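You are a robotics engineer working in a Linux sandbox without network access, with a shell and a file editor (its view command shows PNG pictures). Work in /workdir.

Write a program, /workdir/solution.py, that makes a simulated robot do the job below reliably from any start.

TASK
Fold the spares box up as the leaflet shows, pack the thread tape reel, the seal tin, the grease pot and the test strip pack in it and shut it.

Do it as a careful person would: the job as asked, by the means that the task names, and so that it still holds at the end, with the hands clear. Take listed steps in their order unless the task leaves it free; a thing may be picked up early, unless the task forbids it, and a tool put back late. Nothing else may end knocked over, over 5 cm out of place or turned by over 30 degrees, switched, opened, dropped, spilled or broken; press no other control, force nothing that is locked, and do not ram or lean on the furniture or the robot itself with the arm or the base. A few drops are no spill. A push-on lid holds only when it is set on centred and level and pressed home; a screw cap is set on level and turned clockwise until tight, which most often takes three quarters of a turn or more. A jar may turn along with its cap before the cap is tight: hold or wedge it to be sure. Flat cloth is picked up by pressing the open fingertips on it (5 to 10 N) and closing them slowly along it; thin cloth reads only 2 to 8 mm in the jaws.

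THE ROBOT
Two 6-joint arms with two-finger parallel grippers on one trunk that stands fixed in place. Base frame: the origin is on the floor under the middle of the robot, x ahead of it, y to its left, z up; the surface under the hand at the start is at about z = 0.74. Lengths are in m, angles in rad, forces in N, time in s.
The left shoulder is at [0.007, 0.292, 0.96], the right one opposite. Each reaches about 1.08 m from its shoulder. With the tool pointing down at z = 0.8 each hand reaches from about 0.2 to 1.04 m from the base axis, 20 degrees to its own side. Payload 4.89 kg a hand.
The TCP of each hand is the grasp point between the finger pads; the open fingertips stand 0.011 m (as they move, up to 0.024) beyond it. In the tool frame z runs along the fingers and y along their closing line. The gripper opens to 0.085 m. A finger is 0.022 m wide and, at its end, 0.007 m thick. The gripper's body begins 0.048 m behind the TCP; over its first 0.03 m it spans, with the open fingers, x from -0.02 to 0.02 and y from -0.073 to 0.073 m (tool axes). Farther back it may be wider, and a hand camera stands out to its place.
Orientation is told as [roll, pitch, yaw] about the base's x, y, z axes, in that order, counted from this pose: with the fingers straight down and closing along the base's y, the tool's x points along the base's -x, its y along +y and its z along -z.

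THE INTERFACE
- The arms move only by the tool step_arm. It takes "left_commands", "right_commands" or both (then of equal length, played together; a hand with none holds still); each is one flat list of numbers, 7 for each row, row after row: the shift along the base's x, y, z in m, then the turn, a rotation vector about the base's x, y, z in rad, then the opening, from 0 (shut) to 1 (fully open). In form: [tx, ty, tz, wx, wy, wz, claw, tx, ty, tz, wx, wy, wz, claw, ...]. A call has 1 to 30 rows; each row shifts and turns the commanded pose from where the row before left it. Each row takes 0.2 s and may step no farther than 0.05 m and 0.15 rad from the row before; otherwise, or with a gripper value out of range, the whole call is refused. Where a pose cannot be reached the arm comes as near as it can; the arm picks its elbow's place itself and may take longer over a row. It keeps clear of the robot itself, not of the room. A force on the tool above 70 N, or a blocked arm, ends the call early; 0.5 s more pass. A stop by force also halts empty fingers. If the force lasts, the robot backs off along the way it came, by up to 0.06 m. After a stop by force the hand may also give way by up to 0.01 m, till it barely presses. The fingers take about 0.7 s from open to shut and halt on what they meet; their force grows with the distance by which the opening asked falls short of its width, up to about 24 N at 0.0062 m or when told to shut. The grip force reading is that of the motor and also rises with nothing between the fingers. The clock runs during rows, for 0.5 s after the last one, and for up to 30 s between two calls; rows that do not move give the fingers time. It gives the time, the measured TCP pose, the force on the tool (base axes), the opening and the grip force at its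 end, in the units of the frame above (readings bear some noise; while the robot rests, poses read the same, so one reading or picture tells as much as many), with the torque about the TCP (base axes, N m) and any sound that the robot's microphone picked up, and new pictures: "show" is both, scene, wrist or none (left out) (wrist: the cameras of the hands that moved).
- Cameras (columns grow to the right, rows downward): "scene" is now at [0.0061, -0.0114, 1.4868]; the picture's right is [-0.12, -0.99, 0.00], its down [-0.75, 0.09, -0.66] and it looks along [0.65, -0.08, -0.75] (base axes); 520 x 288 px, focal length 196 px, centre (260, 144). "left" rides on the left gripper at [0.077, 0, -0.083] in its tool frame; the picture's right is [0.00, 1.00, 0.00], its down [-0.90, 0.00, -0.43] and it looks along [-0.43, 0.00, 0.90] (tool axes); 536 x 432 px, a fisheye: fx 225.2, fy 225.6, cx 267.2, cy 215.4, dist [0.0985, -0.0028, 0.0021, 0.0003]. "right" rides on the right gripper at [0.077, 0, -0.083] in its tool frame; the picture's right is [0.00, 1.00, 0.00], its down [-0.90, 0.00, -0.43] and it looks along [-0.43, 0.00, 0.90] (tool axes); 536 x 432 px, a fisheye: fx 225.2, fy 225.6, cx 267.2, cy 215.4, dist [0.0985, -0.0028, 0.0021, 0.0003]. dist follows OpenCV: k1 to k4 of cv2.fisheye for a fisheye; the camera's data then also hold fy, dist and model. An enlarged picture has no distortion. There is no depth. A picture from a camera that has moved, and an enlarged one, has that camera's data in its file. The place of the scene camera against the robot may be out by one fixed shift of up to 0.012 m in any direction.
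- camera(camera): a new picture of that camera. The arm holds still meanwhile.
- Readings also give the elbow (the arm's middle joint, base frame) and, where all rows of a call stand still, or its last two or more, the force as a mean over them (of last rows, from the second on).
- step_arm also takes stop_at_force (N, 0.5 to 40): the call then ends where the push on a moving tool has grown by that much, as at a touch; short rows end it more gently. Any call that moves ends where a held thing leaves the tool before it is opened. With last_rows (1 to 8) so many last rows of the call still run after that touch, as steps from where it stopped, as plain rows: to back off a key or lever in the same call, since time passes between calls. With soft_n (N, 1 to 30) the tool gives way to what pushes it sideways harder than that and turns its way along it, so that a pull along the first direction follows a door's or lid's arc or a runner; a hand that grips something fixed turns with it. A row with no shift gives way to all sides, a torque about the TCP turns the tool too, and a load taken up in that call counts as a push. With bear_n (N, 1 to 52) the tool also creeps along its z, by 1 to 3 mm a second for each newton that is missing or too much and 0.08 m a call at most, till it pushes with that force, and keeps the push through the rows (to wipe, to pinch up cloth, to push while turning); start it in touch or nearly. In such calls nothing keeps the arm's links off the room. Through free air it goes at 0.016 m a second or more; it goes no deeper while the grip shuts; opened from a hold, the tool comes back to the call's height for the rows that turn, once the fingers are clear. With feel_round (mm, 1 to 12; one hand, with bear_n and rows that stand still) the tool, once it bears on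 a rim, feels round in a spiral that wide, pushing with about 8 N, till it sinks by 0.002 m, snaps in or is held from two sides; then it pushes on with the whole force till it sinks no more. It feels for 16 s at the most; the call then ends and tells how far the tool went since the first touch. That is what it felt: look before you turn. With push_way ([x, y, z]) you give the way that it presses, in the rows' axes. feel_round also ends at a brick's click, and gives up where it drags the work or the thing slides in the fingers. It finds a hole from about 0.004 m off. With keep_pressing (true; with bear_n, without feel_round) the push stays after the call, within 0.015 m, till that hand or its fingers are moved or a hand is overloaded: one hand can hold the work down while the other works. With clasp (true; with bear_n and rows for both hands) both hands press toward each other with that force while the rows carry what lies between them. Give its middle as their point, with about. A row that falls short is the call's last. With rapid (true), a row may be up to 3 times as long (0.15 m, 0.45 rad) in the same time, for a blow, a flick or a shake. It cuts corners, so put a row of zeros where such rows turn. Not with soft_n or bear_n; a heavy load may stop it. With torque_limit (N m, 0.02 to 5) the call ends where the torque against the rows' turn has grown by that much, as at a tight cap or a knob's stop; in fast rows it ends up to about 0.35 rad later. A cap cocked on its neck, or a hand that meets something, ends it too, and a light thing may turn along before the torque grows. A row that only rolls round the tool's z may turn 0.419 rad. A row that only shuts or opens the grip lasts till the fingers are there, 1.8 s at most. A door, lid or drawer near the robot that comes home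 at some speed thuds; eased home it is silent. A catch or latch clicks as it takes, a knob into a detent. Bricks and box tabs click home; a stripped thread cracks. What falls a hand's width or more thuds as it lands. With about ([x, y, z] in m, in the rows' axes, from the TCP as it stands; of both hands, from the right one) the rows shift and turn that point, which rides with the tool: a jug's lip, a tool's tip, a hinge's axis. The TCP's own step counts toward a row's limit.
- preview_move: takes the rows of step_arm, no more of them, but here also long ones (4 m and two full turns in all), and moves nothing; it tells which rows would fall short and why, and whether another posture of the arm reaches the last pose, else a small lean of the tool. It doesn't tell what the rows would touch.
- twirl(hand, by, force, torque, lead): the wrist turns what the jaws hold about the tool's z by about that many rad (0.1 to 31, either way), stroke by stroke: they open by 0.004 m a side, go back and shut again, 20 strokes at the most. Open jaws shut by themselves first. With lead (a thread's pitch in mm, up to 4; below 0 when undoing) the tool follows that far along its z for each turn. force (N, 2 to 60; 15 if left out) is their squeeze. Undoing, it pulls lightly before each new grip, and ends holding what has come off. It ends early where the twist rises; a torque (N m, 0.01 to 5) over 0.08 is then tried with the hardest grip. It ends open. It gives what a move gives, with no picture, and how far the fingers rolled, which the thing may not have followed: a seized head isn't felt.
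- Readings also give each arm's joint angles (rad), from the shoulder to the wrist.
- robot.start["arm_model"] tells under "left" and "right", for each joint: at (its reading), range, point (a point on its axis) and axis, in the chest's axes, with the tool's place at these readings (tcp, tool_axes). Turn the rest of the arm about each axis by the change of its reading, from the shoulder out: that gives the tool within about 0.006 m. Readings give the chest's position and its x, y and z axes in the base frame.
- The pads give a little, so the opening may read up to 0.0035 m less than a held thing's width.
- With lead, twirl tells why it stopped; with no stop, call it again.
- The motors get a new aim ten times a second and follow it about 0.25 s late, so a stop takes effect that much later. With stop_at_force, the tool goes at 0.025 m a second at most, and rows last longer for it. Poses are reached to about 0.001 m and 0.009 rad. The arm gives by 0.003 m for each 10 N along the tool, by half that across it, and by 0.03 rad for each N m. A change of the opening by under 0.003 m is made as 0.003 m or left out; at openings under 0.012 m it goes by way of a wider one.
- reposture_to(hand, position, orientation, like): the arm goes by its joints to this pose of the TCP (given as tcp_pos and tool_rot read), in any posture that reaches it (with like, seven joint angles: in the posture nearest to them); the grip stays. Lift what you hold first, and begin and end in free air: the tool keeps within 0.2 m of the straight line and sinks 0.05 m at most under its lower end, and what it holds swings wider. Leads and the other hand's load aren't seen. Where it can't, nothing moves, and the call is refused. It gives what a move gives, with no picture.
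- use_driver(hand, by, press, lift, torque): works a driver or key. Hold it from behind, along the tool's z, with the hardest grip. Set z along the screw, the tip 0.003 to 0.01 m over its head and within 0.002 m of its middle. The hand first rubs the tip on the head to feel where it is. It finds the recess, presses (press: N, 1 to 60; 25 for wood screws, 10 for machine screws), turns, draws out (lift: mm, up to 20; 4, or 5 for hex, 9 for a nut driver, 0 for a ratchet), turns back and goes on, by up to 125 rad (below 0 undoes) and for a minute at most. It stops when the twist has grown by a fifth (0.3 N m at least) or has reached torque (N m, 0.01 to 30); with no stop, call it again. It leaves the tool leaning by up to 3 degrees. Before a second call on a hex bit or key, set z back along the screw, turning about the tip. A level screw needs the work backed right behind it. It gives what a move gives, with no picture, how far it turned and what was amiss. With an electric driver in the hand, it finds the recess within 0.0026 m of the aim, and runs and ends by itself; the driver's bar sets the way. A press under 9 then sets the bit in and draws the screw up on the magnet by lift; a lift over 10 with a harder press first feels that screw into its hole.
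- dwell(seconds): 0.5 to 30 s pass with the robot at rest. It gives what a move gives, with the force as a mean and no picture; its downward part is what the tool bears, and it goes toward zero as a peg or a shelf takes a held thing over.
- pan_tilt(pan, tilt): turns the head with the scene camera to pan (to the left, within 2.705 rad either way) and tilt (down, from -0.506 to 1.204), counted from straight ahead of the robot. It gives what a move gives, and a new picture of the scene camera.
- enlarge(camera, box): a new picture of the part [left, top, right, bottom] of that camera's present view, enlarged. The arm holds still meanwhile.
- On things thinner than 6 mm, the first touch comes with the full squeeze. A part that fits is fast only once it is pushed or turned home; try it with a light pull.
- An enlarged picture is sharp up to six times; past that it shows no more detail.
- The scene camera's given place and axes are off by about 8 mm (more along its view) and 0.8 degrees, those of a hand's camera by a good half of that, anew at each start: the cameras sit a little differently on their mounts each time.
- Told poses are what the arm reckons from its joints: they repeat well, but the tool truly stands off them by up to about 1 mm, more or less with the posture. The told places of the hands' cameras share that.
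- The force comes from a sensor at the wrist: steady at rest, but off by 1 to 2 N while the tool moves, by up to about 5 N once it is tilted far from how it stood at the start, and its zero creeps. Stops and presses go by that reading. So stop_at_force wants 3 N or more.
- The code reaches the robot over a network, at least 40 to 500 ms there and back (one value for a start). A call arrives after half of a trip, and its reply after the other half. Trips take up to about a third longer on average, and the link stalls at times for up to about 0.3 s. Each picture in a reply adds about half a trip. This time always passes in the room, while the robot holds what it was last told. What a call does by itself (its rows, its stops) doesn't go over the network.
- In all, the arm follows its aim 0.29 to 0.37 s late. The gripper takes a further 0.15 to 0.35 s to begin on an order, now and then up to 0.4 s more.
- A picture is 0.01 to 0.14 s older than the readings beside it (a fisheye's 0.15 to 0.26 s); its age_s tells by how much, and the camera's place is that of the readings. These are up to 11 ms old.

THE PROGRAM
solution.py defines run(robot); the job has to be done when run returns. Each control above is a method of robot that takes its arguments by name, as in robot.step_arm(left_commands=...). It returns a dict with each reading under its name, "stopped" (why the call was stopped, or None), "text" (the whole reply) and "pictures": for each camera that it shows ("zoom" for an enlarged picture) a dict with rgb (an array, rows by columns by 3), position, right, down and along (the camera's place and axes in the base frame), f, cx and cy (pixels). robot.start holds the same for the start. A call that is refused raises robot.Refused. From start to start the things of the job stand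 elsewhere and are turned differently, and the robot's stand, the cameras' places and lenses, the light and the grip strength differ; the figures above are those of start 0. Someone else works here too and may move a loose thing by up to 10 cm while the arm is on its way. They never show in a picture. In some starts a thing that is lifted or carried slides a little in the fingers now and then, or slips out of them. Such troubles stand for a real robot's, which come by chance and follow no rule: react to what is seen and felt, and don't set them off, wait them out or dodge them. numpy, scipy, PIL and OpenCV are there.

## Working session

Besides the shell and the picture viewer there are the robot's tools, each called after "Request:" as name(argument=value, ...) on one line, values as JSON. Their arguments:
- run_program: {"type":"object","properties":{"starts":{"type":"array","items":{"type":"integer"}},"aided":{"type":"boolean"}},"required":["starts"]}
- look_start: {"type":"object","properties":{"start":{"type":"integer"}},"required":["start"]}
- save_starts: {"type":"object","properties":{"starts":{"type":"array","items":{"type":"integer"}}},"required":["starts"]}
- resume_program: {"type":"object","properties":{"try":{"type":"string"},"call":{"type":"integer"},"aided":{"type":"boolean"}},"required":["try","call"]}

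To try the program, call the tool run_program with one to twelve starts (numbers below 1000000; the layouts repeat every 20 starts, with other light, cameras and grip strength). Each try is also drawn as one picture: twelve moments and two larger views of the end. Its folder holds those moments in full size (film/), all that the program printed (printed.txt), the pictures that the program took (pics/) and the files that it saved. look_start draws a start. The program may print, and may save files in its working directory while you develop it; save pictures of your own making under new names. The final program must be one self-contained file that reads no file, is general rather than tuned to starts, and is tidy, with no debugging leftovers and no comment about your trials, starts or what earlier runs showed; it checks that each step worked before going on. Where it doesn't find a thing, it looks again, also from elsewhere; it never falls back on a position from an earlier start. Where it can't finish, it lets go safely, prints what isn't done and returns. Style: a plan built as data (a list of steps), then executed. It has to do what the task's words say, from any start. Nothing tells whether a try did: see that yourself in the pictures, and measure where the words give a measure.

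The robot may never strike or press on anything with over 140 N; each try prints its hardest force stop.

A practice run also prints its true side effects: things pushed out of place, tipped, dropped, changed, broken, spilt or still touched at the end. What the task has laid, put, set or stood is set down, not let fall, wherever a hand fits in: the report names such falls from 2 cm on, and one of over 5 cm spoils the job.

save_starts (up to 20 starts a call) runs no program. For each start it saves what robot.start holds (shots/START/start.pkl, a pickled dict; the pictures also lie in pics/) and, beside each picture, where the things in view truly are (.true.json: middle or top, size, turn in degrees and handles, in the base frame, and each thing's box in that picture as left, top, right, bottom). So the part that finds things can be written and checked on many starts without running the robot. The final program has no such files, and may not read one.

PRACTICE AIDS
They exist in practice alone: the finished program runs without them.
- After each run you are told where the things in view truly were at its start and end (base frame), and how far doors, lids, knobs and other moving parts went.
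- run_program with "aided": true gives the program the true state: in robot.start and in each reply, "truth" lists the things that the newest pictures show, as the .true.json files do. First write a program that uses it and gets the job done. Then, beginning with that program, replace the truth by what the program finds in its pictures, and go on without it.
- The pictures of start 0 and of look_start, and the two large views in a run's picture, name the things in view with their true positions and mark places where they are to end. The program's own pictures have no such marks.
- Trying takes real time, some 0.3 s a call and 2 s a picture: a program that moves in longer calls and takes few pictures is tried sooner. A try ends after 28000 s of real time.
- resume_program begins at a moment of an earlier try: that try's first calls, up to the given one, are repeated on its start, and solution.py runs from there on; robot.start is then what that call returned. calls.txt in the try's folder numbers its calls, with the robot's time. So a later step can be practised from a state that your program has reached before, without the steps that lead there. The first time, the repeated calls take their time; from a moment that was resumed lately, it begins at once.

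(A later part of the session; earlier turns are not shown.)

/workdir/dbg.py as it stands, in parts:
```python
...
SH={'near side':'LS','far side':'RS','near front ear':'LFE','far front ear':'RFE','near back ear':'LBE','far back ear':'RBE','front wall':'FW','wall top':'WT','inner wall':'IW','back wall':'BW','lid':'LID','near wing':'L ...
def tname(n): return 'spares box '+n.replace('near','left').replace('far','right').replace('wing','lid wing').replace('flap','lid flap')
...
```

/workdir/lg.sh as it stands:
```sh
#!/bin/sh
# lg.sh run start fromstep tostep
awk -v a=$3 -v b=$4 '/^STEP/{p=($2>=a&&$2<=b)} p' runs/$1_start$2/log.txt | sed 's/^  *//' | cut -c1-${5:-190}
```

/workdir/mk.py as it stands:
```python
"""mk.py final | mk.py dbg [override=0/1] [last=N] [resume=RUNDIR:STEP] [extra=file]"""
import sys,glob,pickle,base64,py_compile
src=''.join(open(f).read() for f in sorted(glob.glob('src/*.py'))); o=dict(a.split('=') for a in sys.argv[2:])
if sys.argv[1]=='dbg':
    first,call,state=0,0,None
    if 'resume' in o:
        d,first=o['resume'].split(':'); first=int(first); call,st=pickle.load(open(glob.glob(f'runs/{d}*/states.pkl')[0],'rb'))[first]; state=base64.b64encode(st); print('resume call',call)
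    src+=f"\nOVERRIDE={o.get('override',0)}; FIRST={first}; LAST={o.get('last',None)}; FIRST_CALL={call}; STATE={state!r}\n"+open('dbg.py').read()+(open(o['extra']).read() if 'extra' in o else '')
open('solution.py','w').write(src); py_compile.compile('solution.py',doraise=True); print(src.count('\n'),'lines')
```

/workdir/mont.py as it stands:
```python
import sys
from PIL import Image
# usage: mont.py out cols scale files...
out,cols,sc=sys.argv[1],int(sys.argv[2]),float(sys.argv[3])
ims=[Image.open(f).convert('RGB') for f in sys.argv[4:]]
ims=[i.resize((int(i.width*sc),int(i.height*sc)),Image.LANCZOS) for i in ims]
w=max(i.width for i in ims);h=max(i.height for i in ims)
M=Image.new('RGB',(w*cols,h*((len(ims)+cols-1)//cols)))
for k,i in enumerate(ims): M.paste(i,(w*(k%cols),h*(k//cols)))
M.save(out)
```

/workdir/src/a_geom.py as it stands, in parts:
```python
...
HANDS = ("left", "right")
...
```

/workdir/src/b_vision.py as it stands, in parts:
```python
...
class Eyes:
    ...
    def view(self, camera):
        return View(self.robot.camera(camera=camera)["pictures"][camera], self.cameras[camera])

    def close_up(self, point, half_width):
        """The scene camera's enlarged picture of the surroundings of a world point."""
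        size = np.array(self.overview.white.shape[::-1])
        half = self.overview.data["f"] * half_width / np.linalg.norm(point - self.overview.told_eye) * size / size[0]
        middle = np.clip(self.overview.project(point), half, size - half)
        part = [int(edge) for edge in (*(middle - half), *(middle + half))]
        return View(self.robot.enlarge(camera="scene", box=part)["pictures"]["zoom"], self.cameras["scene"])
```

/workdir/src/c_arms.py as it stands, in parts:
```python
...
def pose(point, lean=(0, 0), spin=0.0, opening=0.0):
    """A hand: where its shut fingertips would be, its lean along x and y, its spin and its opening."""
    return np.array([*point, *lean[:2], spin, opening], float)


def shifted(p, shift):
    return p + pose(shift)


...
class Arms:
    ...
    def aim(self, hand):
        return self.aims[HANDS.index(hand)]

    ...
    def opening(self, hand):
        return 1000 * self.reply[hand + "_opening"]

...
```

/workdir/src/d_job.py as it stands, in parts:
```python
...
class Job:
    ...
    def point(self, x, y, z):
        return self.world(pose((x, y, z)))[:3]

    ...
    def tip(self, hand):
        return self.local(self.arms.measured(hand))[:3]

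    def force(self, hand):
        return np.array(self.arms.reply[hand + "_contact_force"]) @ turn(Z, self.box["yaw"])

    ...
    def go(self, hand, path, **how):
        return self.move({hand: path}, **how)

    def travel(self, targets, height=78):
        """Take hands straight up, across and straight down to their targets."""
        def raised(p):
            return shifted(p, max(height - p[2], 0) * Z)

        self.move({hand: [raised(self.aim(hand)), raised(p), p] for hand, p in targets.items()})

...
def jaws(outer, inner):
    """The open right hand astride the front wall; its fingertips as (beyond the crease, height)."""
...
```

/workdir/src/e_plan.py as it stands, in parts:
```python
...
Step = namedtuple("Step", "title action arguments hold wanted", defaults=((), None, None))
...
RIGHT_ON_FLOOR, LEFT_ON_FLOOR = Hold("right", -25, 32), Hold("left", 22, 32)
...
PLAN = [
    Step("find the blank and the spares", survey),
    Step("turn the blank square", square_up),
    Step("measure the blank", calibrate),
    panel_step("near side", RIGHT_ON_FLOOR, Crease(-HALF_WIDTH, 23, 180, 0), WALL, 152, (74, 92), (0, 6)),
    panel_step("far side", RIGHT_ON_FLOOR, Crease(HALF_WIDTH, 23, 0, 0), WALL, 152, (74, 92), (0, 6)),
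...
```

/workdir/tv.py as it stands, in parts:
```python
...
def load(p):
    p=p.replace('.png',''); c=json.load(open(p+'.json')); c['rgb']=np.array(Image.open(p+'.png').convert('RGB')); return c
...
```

```bash
cd /workdir; cat e_roll1.py e_roll2.py x1.py; ./lg.sh 042 17 9 9; ./lg.sh 042 0 9 9; python3 - <<'E'
import json
t=json.load(open('shots/0/pics/'+[f for f in __import__('os').listdir('shots/0/pics') if 'scene' in f and 'true' in f][0]))
t=t if isinstance(t,list) else t.get('things',t)
for x in t:
    if any(k in x['name'] for k in ('inner','wall top','front wall')): print(x)
E
```

```text
def run(robot):
    x=X(robot); x.frame(0.627,0.0,0); h='right'; go=lambda p,**k:x.go(right=p,**k); H=(h,)
    LH=lean(90,32)@rz(-90); x.p['left'],x.R['left'],_=x.W((-5,26,-10),LH)
    g=lambda:f"o{x.r['right_opening']*1000:.0f}/{x.g[h]*85:.0f} g{x.r['right_grip_force']:.0f}"
    x.go(left=[((0,25,20),LH,0),((0,-89,20),LH,0)],right=[((0,-185,80),rz(90),0)]); x.go(left=[((-5,-89,-10),LH,0)],v=30)
    at,ok,edge=pry2(x,h,(0,-122),-90,47.5,90)
    go(arc(at,36,np.linspace(90,138,5),lean(-90,12)),v=70,hold=12); x.st('over',None,H)
    go(arc(at,36,np.linspace(138,55,5),lean(-90,8))+[at(35,75)],v=100)
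    x.go(left=[((0,-89,20),LH,0),((0,20,20),LH,0)]); x.go(left=[((-5,20,-10),LH,0)],v=30); x.st('hold','z',())
    x.true_frame()
    at,e=mk_at((0,-71.5),-90,90,11)
    go([at(85,70),at(85,6)]); go([at(62,-.3),at(48,-0.6)],v=40,hold=1); x.st('corner',None,H)
    go([at(48*c(a)+2*s(a),1.8+48*s(a)-2*c(a)) for a in (10,20,30,40)],v=30)
    go([at(20,32),at(4,32)],v=40); x.st('up',None,H)
    go([at(30,27),at(70,30,10)],v=80); at,e=mk_at((0,-71.5),-90,0); go([at(85,50,50)])
    go([J((65,22),55,50)],hold=3); x.st('out '+g(),'z',H); x.true_frame()
    go([J((30,25),55,50)],v=60)
    for O,I in (((5,33),(-24,72)),((3,31),(-29,61)),((1,30),(-31,52)),((0,27),(-30,42)),((0,24),(-25,32)),((0,22),(-19,25)),((0,19),(-13,20)),((0,17),(-8,17))):
        if go([jaws(O,I)],v=30,w=25,hold=2): return
        x.st(str(I)+g(),'z' if I[1] in(52,32,20,17) else None,H)
        if F(x,h)[2]>40: return
    go([jaw(-16,19,25)],hold=3); go([jaw(-16,80,25)]); x.st('end','z')
def run(robot):
    x=X(robot); x.frame(0.6275,0.002,0); h='right'; H=(h,)
    go=lambda P,**k:x.go(right=[(np.array(p)+[-30,0,0],R@lean(180,8),g) for p,R,g in P],**k)
    LH=lean(90,32)@rz(-90); x.p['left'],x.R['left'],_=x.W((-5,18,-10),LH)
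    g=lambda:f"o{x.r['right_opening']*1000:.0f}/{x.g[h]*85:.0f} g{x.r['right_grip_force']:.0f}"
    go([J((65,22),55,50),J((30,25),55,50)],v=60)
    go([jaws(O,I) for O,I in (((5,33),(-24,72)),((3,31),(-29,61)),((1,30),(-31,52)),((0,27),(-30,42)))],v=30,w=20); x.st('half'+g(),None,H)
    go([jaws(O,I) for O,I in (((0,24),(-25,32)),((0,22),(-19,25)),((0,19),(-13,20)),((1,15),(-7,15)))],v=15,w=20,hold=3); x.st('in'+g(),'z',H)
    LP=lean(0,10)@rz(-179)
    x.go(left=[((0,25,30),LH,0),((40,30,85),LH,0),((70,0,85),LP,0),((55,-67,70),LP,0)]); x.st('above','z')
    for z in (50,45,40,36):
        x.go(left=[((55,-67,z),LP,0)],v=25,hold=1); x.st(str(z))
    go([jaw(-16,15,25)],hold=3); x.go(left=[((55,-67,80),LP,0)]); x.st('open',None,H); go([jaw(-16,80,25)]); x.st('end','z')

def exp(job):
    hand='left'; crease=Crease(-HALF_WIDTH,23,180,0); at=crease.at; way=heading(180); width=47; T=job.arms.robot.T
    ang=lambda:T['spares box left side']['now']
    for F,tilt,v,spin in ((15,2,3,0),(15,2,20,0),(22,2,20,0),(15,8,20,0),(15,-3,20,0),(15,2,20,-20),(15,2,20,-45),(15,20,20,0),(15,2,20,-90)):
        half=11*abs(cos(spin))+5.9*abs(sin(spin))
        def at(o,z,t=tilt): p=crease.at(o+half-11,z+max(0,2*half*sin(t)),t); p[5]=spin; return p
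        job.travel({hand:at(width+8,40)},40); job.look(); job.eyes.view('left'); job.go(hand,[at(width+8,8)],wait=.4); idle=job.force(hand)
        job.go(hand,[at(width+8,-2.2)],speed=25,wait=.2); z=job.tip(hand)[2]-at(0,0)[2]-.3+.6
        r=width-5; job.go(hand,[at(width+7,z)],speed=30)
        for _ in range(4):
            job.go(hand,[at(r,z)],speed=30,wait=.4); f=(job.force(hand)-idle)@way
            if f>F-1: break
            r-=(F-f)/1.5
        o=f'F{F} t{tilt} v{v} s{spin} r{r:.1f} f{f:.1f} z{job.tip(hand)[2]-at(0,0)[2]:.1f}:'
        for dz in ((2,4,6,8) if v<5 else (8,)):
            job.go(hand,[at(r-.08*dz,z+dz)],speed=v,wait=.4); f=job.force(hand)-idle
            o+=f' | z{job.tip(hand)[2]-at(0,0)[2]:.1f} edge{47*sin(ang()):.1f} f{f@way:.1f} fz{f[2]:.1f}'
        job.go(hand,[at(width+8,z+8)],speed=40); print(o,'rest',ang())
PLAN[3]=Step('exp',exp,(),RIGHT_ON_FLOOR)
STEP 9 fold the inner wall #85 t154
#87 L[-1.9,-90.2,7.6] F[-1,3,32] o0
look[0.64, 0.65] #90 at 695 27 4 err -0.4 -1.8 -0.2
#93 R[-0.9,-188.9,-0.4] F[-2,-1,4] o0
#94 R[-0.5,-179.4,-0.2] F[-1,-17,2] o0
#95 R[-0.5,-179.2,1.9] F[0,-17,0] o0
#96 R[0.1,-162.6,32.5] F[0,-6,3] o0
#99 R[-0.1,-109.4,27.4] F[1,-1,3] o0
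look[0.49, 0.52] #103 at 695 27 4 err -0.3 -1.4 -0.2 WT=46(0) IW=27(76)
STEP 9 fold the inner wall #84 t141
#86 L[-1.5,-89.2,8.5] F[-1,2,40] o0
look[0.69, 0.71] #89 at 622 96 0 err -0.7 -0.7 0.4
#92 R[0.5,-187.5,-0.6] F[-1,-1,5] o0
#93 R[1.3,-179.3,-0.4] F[0,-22,3] o0
#94 R[1.1,-179.0,0.6] F[0,-22,0] o0
#95 R[1.6,-160.5,31.8] F[1,-6,1] o0
#98 R[1.6,-108.9,25.1] F[-1,-3,1] o0
look[0.46, 0.57] #102 at 622 98 1 err -0.3 -1.5 -0.4 WT=9(0) IW=67(77)
{'name': 'spares box front wall', 'centre': [0.674, -0.083, 0.741], 'moves': 'turns', 'axis': [-0.96, 0.29, 0.0], 'pivot': [0.681, -0.061, 0.741], 'now': -0.0, 'shut_open': [90.0, 0.0], 'box': [249, 130, 264, 155]}
{'name': 'spares box wall top', 'centre': [0.667, -0.109, 0.741], 'moves': 'turns', 'axis': [-0.96, 0.29, 0.0], 'pivot': [0.668, -0.106, 0.741], 'now': -0.0, 'shut_open': [90.0, 0.0], 'box': [259, 132, 265, 155]}
{'name': 'spares box inner wall', 'centre': [0.659, -0.134, 0.741], 'handles': [[0.654, -0.149, 0.741]], 'moves': 'turns', 'axis': [-0.96, 0.29, 0.0], 'pivot': [0.666, -0.112, 0.741], 'now': 0.0, 'shut_open': [90.0, 0.0], 'box': [260, 132, 274, 155]}
```

```bash
cd /workdir && cat > x0.py <<'E'

def peek(job,tag,pic=False,hands=('right',)):
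    if pic: job.eyes.close_up(job.point(-10,-65,30),110)
    T=job.arms.robot.T; rb=job.arms.robot
    a=' '.join(f"{SH[n]}{'=' if rb.seen.get(tname(n))==rb.n else '~'}{T[tname(n)]['now']:.0f}" for n in ('front wall','wall top','inner wall','near side','far side','near front ear') if tname(n) in T)
    o=' '.join(f"{h[0].upper()}{np.round(job.tip(h)-job.aim(h)[:3]).astype(int).tolist()} F{np.round(job.force(h)).astype(int).tolist()} o{job.arms.opening(h):.0f}/{job.aim(h)[6]:.0f} g{job.arms.reply[h+'_grip_force']:.0f}".replace(', ',',') for h in hands)
    print(tag,a,o,'CLICK'*(job.arms.clicks>0))
E
cat x0.py > x2.py; cat >> x2.py <<'E'
def exp(job):
    presser=lambda z:pose((55,-70,z),(15,18),-135)
    job.travel({"right": jaws((85, 35), (53, 73))}, height=60); job.arms.clicks=0
    job.go("right", [jaws((65, 22), (36, 63)), jaws((30, 25), (1, 66))], speed=60); peek(job,'a',1)
    for O,I in (((5,33),(-24,72)),((3,31),(-29,61)),((1,30),(-31,52)),((0,27),(-30,42)),((0,24),(-25,32)),((0,22),(-19,25)),((0,19),(-13,20)),((1,15),(-7,15))):
        job.go('right',[jaws(O,I)],speed=25,rate=20,wait=.4); peek(job,I,I[1] in (61,42,25,15))
    job.travel({"left": shifted(job.aim("left"), (45, 10, 95))})
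    job.go("left", [shifted(presser(85), (15, 60, 0)), presser(66)]); peek(job,'free',1)
    for z in (50,45,37): job.go("left",[presser(z)],speed=25,wait=.2); peek(job,z,z==37,HANDS)
    job.eyes.view('left'); job.eyes.view('right'); peek(job,'',1)
    job.go('right',[jaws((12,15),(-28,15))],wait=1); peek(job,'open',1,HANDS)
    job.go('right',[jaws((12,80),(-28,80))],wait=1); peek(job,'up',1,HANDS)
    job.eyes.view('left'); job.eyes.view('right')
PLAN[11]=Step('exp',exp,(),LEFT_ON_FLOOR)
E
python3 mk.py dbg last=12 resume=042_start17:11 extra=x2.py
```

```text
resume call 116
1120 lines
```

Request:
resume_program(try="042_start17", call=116, aided=true)

```text
start 17: the program ran to its end; ended at 253 s after 33 calls; force stops 0; side effects: sb box roll is still touched; sb box inner is still touched; picture: runs/044_start17/film.png
truly, at the start (base frame, m): spares box middle [0.785, -0.015, 0.741], turned 41.0 degrees; thread tape reel middle [0.715, -0.282, 0.752], turned -135.0 degrees; spares box inside top [0.783, -0.014, 0.743], turned 41.0 degrees; seal tin middle [0.648, -0.349, 0.753], turned -135.0 degrees; grease pot middle [0.786, -0.353, 0.753], turned -135.0 degrees; test strip pack middle [0.722, -0.423, 0.752], turned -135.0 degrees; spares box lid flap middle [0.609, 0.191, 0.741], turned to 0.0 degrees (shut 90.0, open 0.0); spares box lid middle [0.664, 0.126, 0.741], turned to 0.0 degrees (shut 90.0, open 0.0); spares box left lid wing middle [0.59, 0.067, 0.741], turned to 0.0 degrees (shut 90.0, open 0.0); goods tray middle [0.729, -0.367, 0.745], turned -135.0 degrees; spares box right lid wing middle [0.734, 0.19, 0.741], turned to 0.0 degrees (shut 90.0, open 0.0); spares box back wall middle [0.723, 0.057, 0.741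], turned to -0.0 degrees (shut 90.0, open 0.0); spares box left back ear middle [0.643, -0.011, 0.741], turned to 0.0 degrees (shut 90.0, open 0.0); spares box right back ear middle [0.803, 0.125, 0.741], turned to 0.0 degrees (shut 90.0, open 0.0); spares box left side middle [0.705, -0.083, 0.741], turned to -0.0 degrees (shut 90.0, open 0.0); spares box right side middle [0.864, 0.053, 0.741], turned to -0.0 degrees (shut 90.0, open 0.0)
truly, at the end (base frame, m): spares box middle [0.694, 0.027, 0.742], turned 4.0 degrees; thread tape reel middle [0.715, -0.282, 0.752], turned -135.0 degrees; spares box inside top [0.694, 0.029, 0.743], turned 4.0 degrees; seal tin middle [0.648, -0.349, 0.753], turned -135.0 degrees; grease pot middle [0.786, -0.353, 0.753], turned -135.0 degrees; test strip pack middle [0.722, -0.423, 0.752], turned -135.0 degrees; spares box wall top middle [0.7, -0.042, 0.788], turned to 96.9 degrees (shut 90.0, open 0.0); spares box inner wall middle [0.698, -0.022, 0.772], turned to 37.4 degrees (shut 90.0, open 0.0); spares box front wall middle [0.7, -0.045, 0.765], turned to 88.6 degrees (shut 90.0, open 0.0); spares box right side middle [0.776, 0.033, 0.766], turned to 90.0 degrees (shut 90.0, open 0.0); spares box left side middle [0.613, 0.021, 0.766], turned to 90.1 degrees (shut 90.0, open 0.0); spares box right back ear middle [0.744, 0.097, 0.766], turned to 93.6 degrees (shut 90.0, open 0.0); spares box left back ear middle [0.634, 0.089, 0.766], turned to 92.5 degrees (shut 90.0, open 0.0); spares box back wall middle [0.687, 0.122, 0.742], turned to -0.6 degrees (shut 90.0, open 0.0); spares box right lid wing middle [0.775, 0.222, 0.742], turned to 0.2 degrees (shut 90.0, open 0.0); spares box lid middle [0.68, 0.212, 0.742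], turned to -0.0 degrees (shut 90.0, open 0.0)
truly, parts that move: spares box lid flap turns from 90 (shut) to 0 (open) degrees: 0 at the start, 0 to 0.2 on the way, 0.2 at the end; spares box lid turns from 90 (shut) to 0 (open) degrees: 0 at the start, 0 to 0.1 on the way, -0 at the end; spares box left lid wing turns from 90 (shut) to 0 (open) degrees: 0 at the start, 0 to 0.2 on the way, 0.2 at the end; spares box right lid wing turns from 90 (shut) to 0 (open) degrees: 0 at the start, 0 to 0.2 on the way, 0.2 at the end; spares box back wall turns from 90 (shut) to 0 (open) degrees: -0 at the start, -0.6 to -0 on the way, -0.6 at the end; spares box left back ear turns from 90 (shut) to 0 (open) degrees: 0 at the start, -22.7 to 161.2 on the way, 92.5 at the end; spares box right back ear turns from 90 (shut) to 0 (open) degrees: 0 at the start, -13.1 to 163 on the way, 93.6 at the end; spares box left side turns from 90 (shut) to 0 (open) degrees: -0 at the start, -0 to 144.3 on the way, 90.1 at the end
a FW=61 WT=52 IW=28 LS=78 RS=77 LFE=82 R[0,-2,0] F[2,0,0] o50/50 g0 
(-24, 72) FW=79 WT=45 IW=27 LS=78 RS=76 LFE=87 R[0,-2,-1] F[3,-1,-1] o49/49 g2 
(-29, 61) FW=81 WT=50 IW=37 LS=80 RS=80 LFE=90 R[-1,-2,0] F[-1,-2,2] o45/44 g3 
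(-31, 52) FW=88 WT=59 IW=37 LS=84 RS=84 LFE=93 R[0,-1,1] F[1,-3,0] o37/39 g3 
(-30, 42) FW=91 WT=65 IW=44 LS=86 RS=86 LFE=95 R[0,0,3] F[1,-2,6] o33/34 g2 
(-25, 32) FW=91 WT=84 IW=48 LS=89 RS=89 LFE=93 R[0,-1,5] F[0,-4,8] o25/26 g4 
(-19, 25) FW=89 WT=97 IW=55 LS=90 RS=90 LFE=90 R[0,-2,2] F[0,-4,3] o18/19 g21 
(-13, 20) FW=89 WT=97 IW=62 LS=90 RS=90 LFE=90 R[0,1,6] F[0,0,11] o18/13 g17 
(-7, 15) FW=89 WT=97 IW=62 LS=90 RS=90 LFE=90 R[0,5,11] F[0,5,22] o18/8 g29 
free FW=89 WT=97 IW=62 LS=90 RS=90 LFE=90 R[0,4,11] F[-4,6,23] o18/8 g28 
50 FW=89 WT=97 IW=62 LS=90 RS=90 LFE=90 L[0,0,2] F[-2,0,6] o0/0 g22 R[0,4,11] F[-4,6,23] o18/8 g28 
45 FW=89 WT=97 IW=62 LS=90 RS=90 LFE=90 L[0,0,6] F[-5,1,14] o0/0 g22 R[0,4,11] F[-3,6,23] o18/8 g29 
37 FW=89 WT=97 IW=62 LS=90 RS=90 LFE=90 L[0,0,14] F[-10,3,31] o0/0 g22 R[0,4,11] F[-2,6,21] o18/8 g28 
 FW=89 WT=97 IW=62 LS=90 RS=90 LFE~90 R[0,4,11] F[-2,6,21] o18/8 g28 
open FW=89 WT=97 IW=50 LS=90 RS=90 LFE~90 L[0,0,14] F[-10,3,32] o0/0 g23 R[-1,1,0] F[-1,1,1] o41/40 g0 
up FW=89 WT=97 IW=37 LS=90 RS=90 LFE~90 L[1,0,14] F[-8,2,31] o0/0 g22 R[-1,1,0] F[-1,-1,0] o40/40 g0 
done 252
```

```bash
cd /workdir && ls runs/044_start17/pics/*.png | tail -14; python3 mont.py v/a.png 3 1 $(ls runs/044_start17/pics/*.png | tail -12)
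```

```text
runs/044_start17/pics/147_zoom.png
runs/044_start17/pics/151_zoom.png
runs/044_start17/pics/155_zoom.png
runs/044_start17/pics/158_zoom.png
runs/044_start17/pics/162_zoom.png
runs/044_start17/pics/165_zoom.png
runs/044_start17/pics/169_zoom.png
runs/044_start17/pics/170_left.png
runs/044_start17/pics/171_right.png
runs/044_start17/pics/172_zoom.png
runs/044_start17/pics/175_zoom.png
runs/044_start17/pics/177_zoom.png
runs/044_start17/pics/178_left.png
runs/044_start17/pics/179_right.png
```

View /workdir/v/a.png

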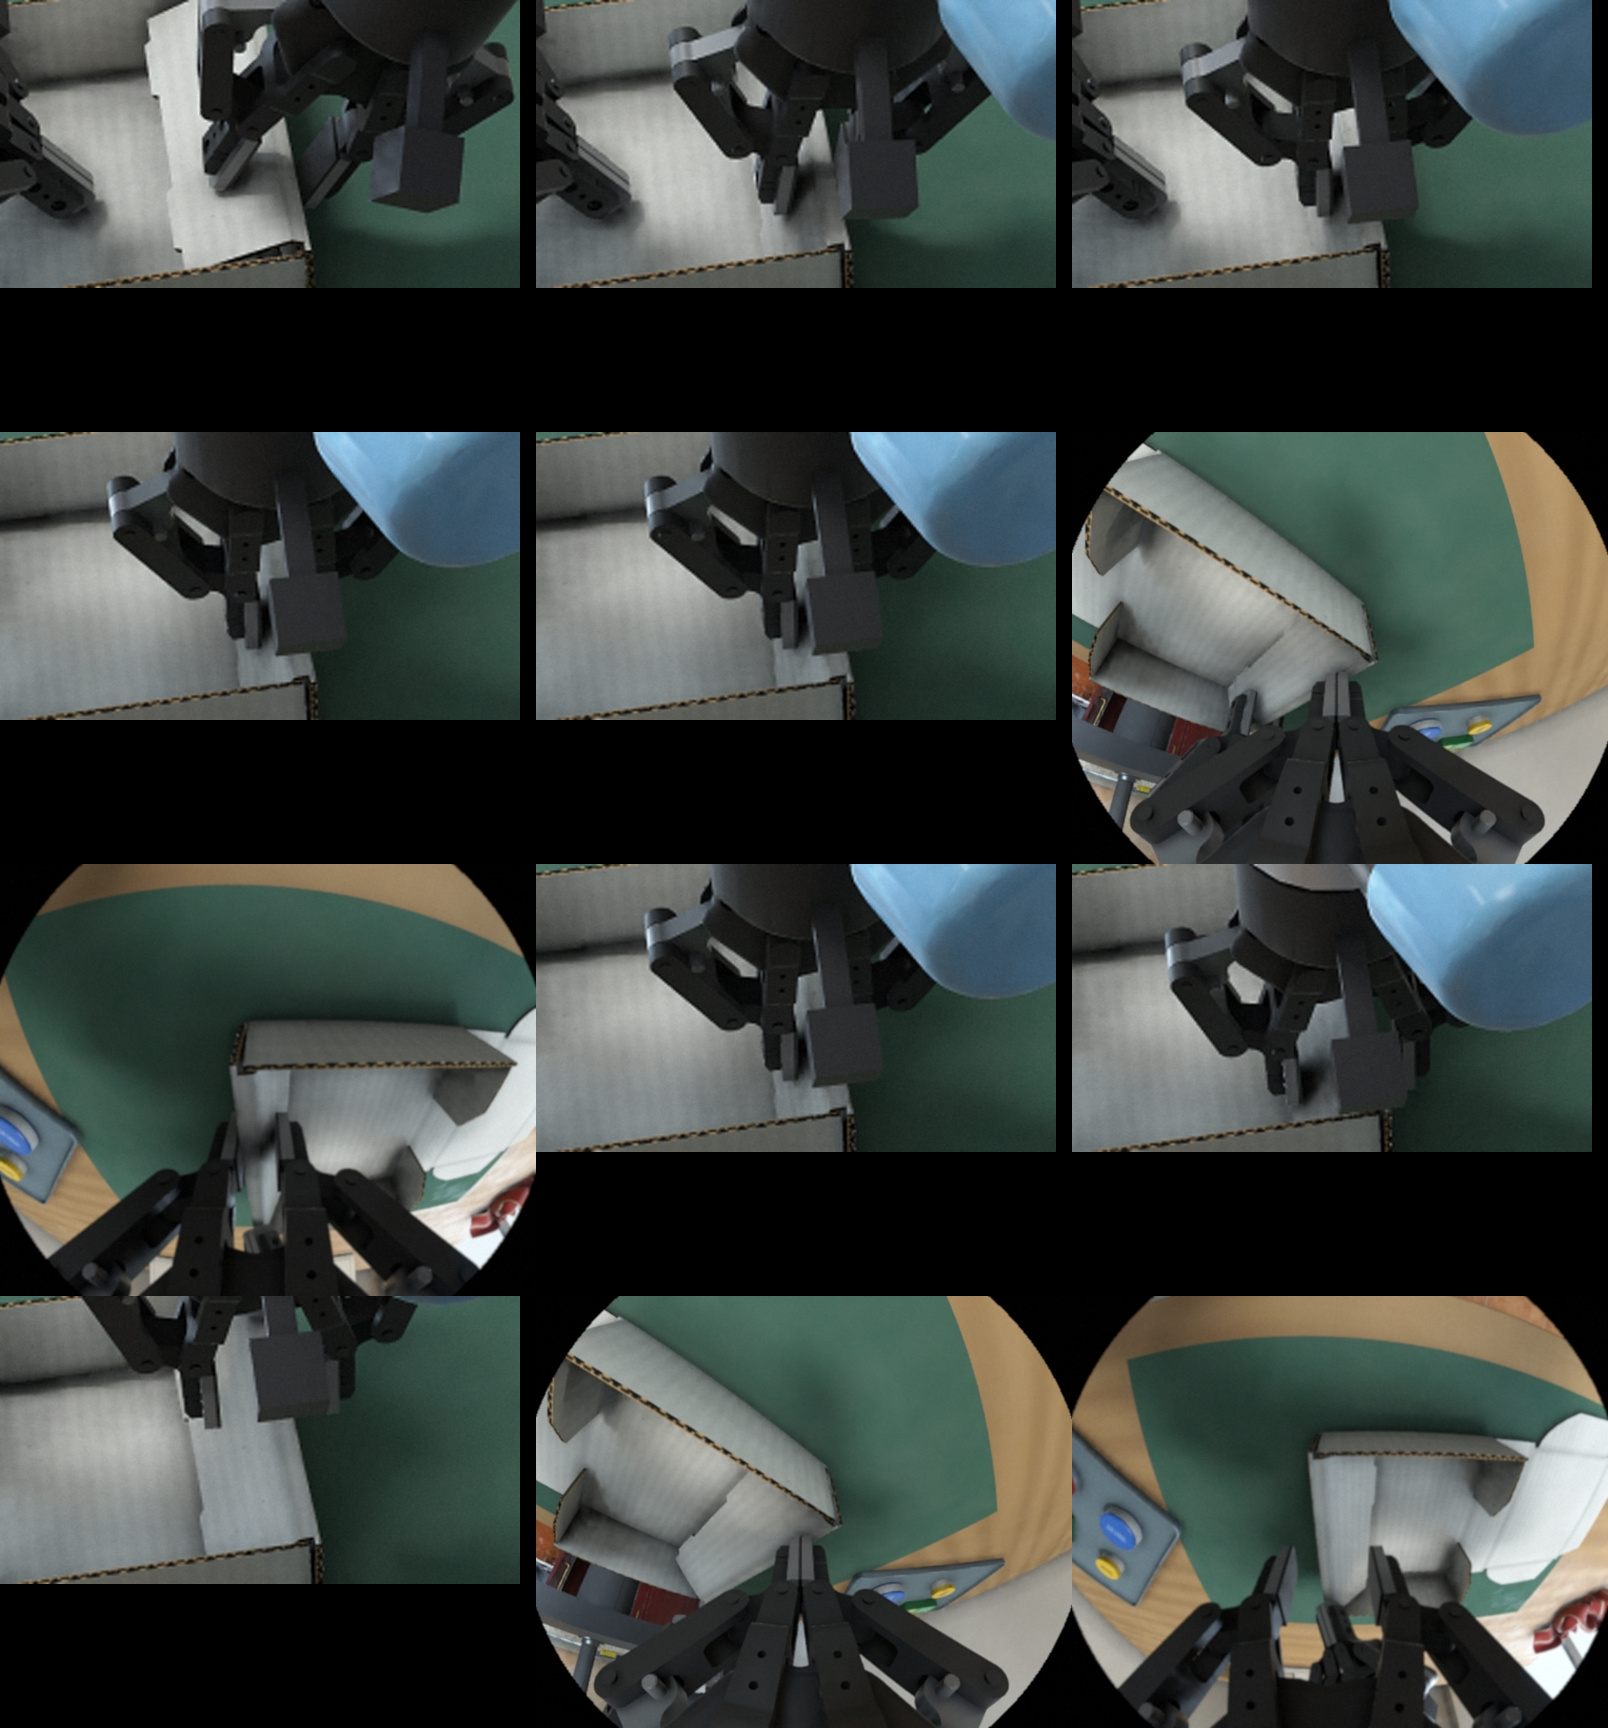

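```bash
cd /workdir; cat x0.py > x2.py; cat >> x2.py <<'E'
def exp(job):
    presser=lambda z:pose((55,-70,z),(15,18),-135)
    job.travel({"right": jaws((85, 35), (53, 73))}, height=60); job.arms.clicks=0
    job.go("right", [jaws((65, 22), (36, 63)), jaws((30, 25), (1, 66))], speed=60); peek(job,'a',1)
    job.go('right',[jaws(O,I) for O,I in (((5,33),(-24,72)),((3,31),(-29,61)),((1,30),(-31,52)),((0,27),(-31,41)))],speed=30,rate=20); peek(job,'b')
    for O,I in (((0,22),(-29,29)),((0,16),(-27,19)),((1,9),(-25,9)),((1,12),(-19,12)),((1,15),(-14,15)),((1,18),(-7,18)),((1,22),(-7,22))):
        job.go('right',[jaws(O,I)],speed=15,rate=20,wait=.6); peek(job,I)
    job.eyes.view('right'); job.go('right',[jaws((1,15),(-7,15))],speed=15,wait=.4); peek(job,'back',1)
    job.travel({"left": shifted(job.aim("left"), (45, 10, 95))})
    job.go("left", [shifted(presser(85), (15, 60, 0)), presser(66)]); peek(job,'free')
    for z in (50,45,37): job.go("left",[presser(z)],speed=25,wait=.2); peek(job,z,0,HANDS)
    job.go('right',[jaws((12,15),(-28,15))],wait=1); peek(job,'open',0,HANDS)
    job.go('right',[jaws((12,80),(-28,80))],wait=1); peek(job,'up',0,HANDS)
PLAN[11]=Step('exp',exp,(),LEFT_ON_FLOOR)
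E
python3 mk.py dbg last=12 resume=042_start17:11 extra=x2.py
```

```text
resume call 116
1120 lines
```

Request:
resume_program(try="042_start17", call=116, aided=true)

```text
start 17: the program ran to its end; ended at 252 s after 24 calls; force stops 0; side effects: sb box roll is still touched; picture: runs/045_start17/film.png
truly, at the start (base frame, m): spares box middle [0.785, -0.015, 0.741], turned 41.0 degrees; thread tape reel middle [0.715, -0.282, 0.752], turned -135.0 degrees; spares box inside top [0.783, -0.014, 0.743], turned 41.0 degrees; seal tin middle [0.648, -0.349, 0.753], turned -135.0 degrees; grease pot middle [0.786, -0.353, 0.753], turned -135.0 degrees; test strip pack middle [0.722, -0.423, 0.752], turned -135.0 degrees; spares box lid flap middle [0.609, 0.191, 0.741], turned to 0.0 degrees (shut 90.0, open 0.0); spares box lid middle [0.664, 0.126, 0.741], turned to 0.0 degrees (shut 90.0, open 0.0); spares box left lid wing middle [0.59, 0.067, 0.741], turned to 0.0 degrees (shut 90.0, open 0.0); goods tray middle [0.729, -0.367, 0.745], turned -135.0 degrees; spares box right lid wing middle [0.734, 0.19, 0.741], turned to 0.0 degrees (shut 90.0, open 0.0); spares box back wall middle [0.723, 0.057, 0.741], turned to -0.0 degrees (shut 90.0, open 0.0); spares box left back ear middle [0.643, -0.011, 0.741], turned to 0.0 degrees (shut 90.0, open 0.0); spares box right back ear middle [0.803, 0.125, 0.741], turned to 0.0 degrees (shut 90.0, open 0.0); spares box left side middle [0.705, -0.083, 0.741], turned to -0.0 degrees (shut 90.0, open 0.0); spares box right side middle [0.864, 0.053, 0.741], turned to -0.0 degrees (shut 90.0, open 0.0)
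truly, at the end (base frame, m): spares box middle [0.696, 0.028, 0.742], turned 3.0 degrees; thread tape reel middle [0.715, -0.282, 0.752], turned -135.0 degrees; spares box inside top [0.696, 0.029, 0.743], turned 3.0 degrees; seal tin middle [0.648, -0.349, 0.753], turned -135.0 degrees; grease pot middle [0.786, -0.353, 0.753], turned -135.0 degrees; test strip pack middle [0.722, -0.423, 0.752], turned -135.0 degrees; spares box right front ear middle [0.753, -0.038, 0.765], turned to 89.6 degrees (shut 90.0, open 0.0); spares box wall top middle [0.7, -0.041, 0.788], turned to 95.0 degrees (shut 90.0, open 0.0); spares box inner wall middle [0.7, -0.038, 0.765], turned to 85.5 degrees (shut 90.0, open 0.0); spares box front wall middle [0.701, -0.044, 0.765], turned to 89.5 degrees (shut 90.0, open 0.0); spares box left front ear middle [0.648, -0.044, 0.765], turned to 89.6 degrees (shut 90.0, open 0.0); spares box right side middle [0.778, 0.032, 0.765], turned to 89.8 degrees (shut 90.0, open 0.0); spares box left side middle [0.615, 0.023, 0.765], turned to 89.8 degrees (shut 90.0, open 0.0); spares box right back ear middle [0.748, 0.097, 0.765], turned to 93.6 degrees (shut 90.0, open 0.0); spares box left back ear middle [0.637, 0.091, 0.765], turned to 92.5 degrees (shut 90.0, open 0.0); spares box back wall middle [0.691, 0.123, 0.742], turned to -0.1 degrees (shut 90.0, open 0.0)
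truly, parts that move: spares box lid flap turns from 90 (shut) to 0 (open) degrees: 0 at the start, 0 to 0 on the way, 0 at the end; spares box lid turns from 90 (shut) to 0 (open) degrees: 0 at the start, 0 to 0 on the way, 0 at the end; spares box left lid wing turns from 90 (shut) to 0 (open) degrees: 0 at the start, 0 to 0 on the way, 0 at the end; spares box right lid wing turns from 90 (shut) to 0 (open) degrees: 0 at the start, 0 to 0 on the way, 0 at the end; spares box back wall turns from 90 (shut) to 0 (open) degrees: -0 at the start, -0.2 to 0.1 on the way, -0.1 at the end; spares box left back ear turns from 90 (shut) to 0 (open) degrees: 0 at the start, 0 to 92.5 on the way, 92.5 at the end; spares box right back ear turns from 90 (shut) to 0 (open) degrees: 0 at the start, 0 to 93.6 on the way, 93.6 at the end; spares box left side turns from 90 (shut) to 0 (open) degrees: -0 at the start, -0 to 90.2 on the way, 89.8 at the end
a FW=61 WT=52 IW=28 LS=78 RS=77 LFE=82 R[0,-2,0] F[2,0,0] o50/50 g0 
b FW=90 WT=70 IW=43 LS=87 RS=87 LFE=94 R[0,-1,1] F[0,1,3] o34/34 g1 
(-29, 29) FW=90 WT=88 IW=45 LS=89 RS=89 LFE=92 R[1,-1,1] F[-1,0,4] o30/30 g1 
(-27, 19) FW=90 WT=97 IW=50 LS=90 RS=90 LFE=90 R[1,-1,2] F[3,-2,4] o27/27 g3 
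(-25, 9) FW=90 WT=98 IW=57 LS=90 RS=90 LFE=90 R[0,0,2] F[0,0,4] o27/26 g2 
(-19, 12) FW=89 WT=91 IW=70 LS=89 RS=89 LFE=90 R[1,1,-1] F[2,0,-3] o23/20 g8 
(-14, 15) FW=89 WT=75 IW=95 LS=88 RS=88 LFE=90 R[1,0,0] F[2,0,1] o16/15 g3 
(-7, 18) FW=90 WT=71 IW=109 LS=88 RS=88 LFE=90 R[0,1,-3] F[4,2,-5] o10/8 g11 
(-7, 22) FW=90 WT=71 IW=109 LS=88 RS=88 LFE=90 R[-1,1,-6] F[5,4,-11] o9/8 g11 
back FW=90 WT=71 IW=109 LS=88 RS=88 LFE=90 R[-1,1,1] F[-1,0,4] o9/8 g10 
free FW=90 WT=72 IW=108 LS=88 RS=88 LFE=90 R[0,0,1] F[-1,1,4] o9/8 g10 
50 FW=90 WT=75 IW=106 LS=89 RS=89 LFE=90 L[1,-1,4] F[-4,2,10] o0/0 g22 R[0,0,1] F[0,0,3] o9/8 g10 
45 FW=90 WT=81 IW=100 LS=89 RS=89 LFE=90 L[1,0,9] F[-4,2,18] o0/0 g22 R[0,1,0] F[2,-1,2] o10/8 g11 CLICK
37 FW=90 WT=86 IW=95 LS=89 RS=89 LFE=90 L[1,0,16] F[-9,3,32] o0/0 g19 R[0,1,0] F[3,0,0] o10/8 g11 CLICK
open FW=90 WT=95 IW=86 LS=90 RS=90 LFE=90 L[1,0,15] F[-8,3,31] o0/0 g19 R[-1,0,0] F[0,-1,-1] o40/40 g0 CLICK
up FW=90 WT=95 IW=86 LS=90 RS=90 LFE=90 L[1,0,15] F[-7,3,31] o0/0 g19 R[-1,0,0] F[-1,-1,0] o40/40 g0 CLICK
done 252
```

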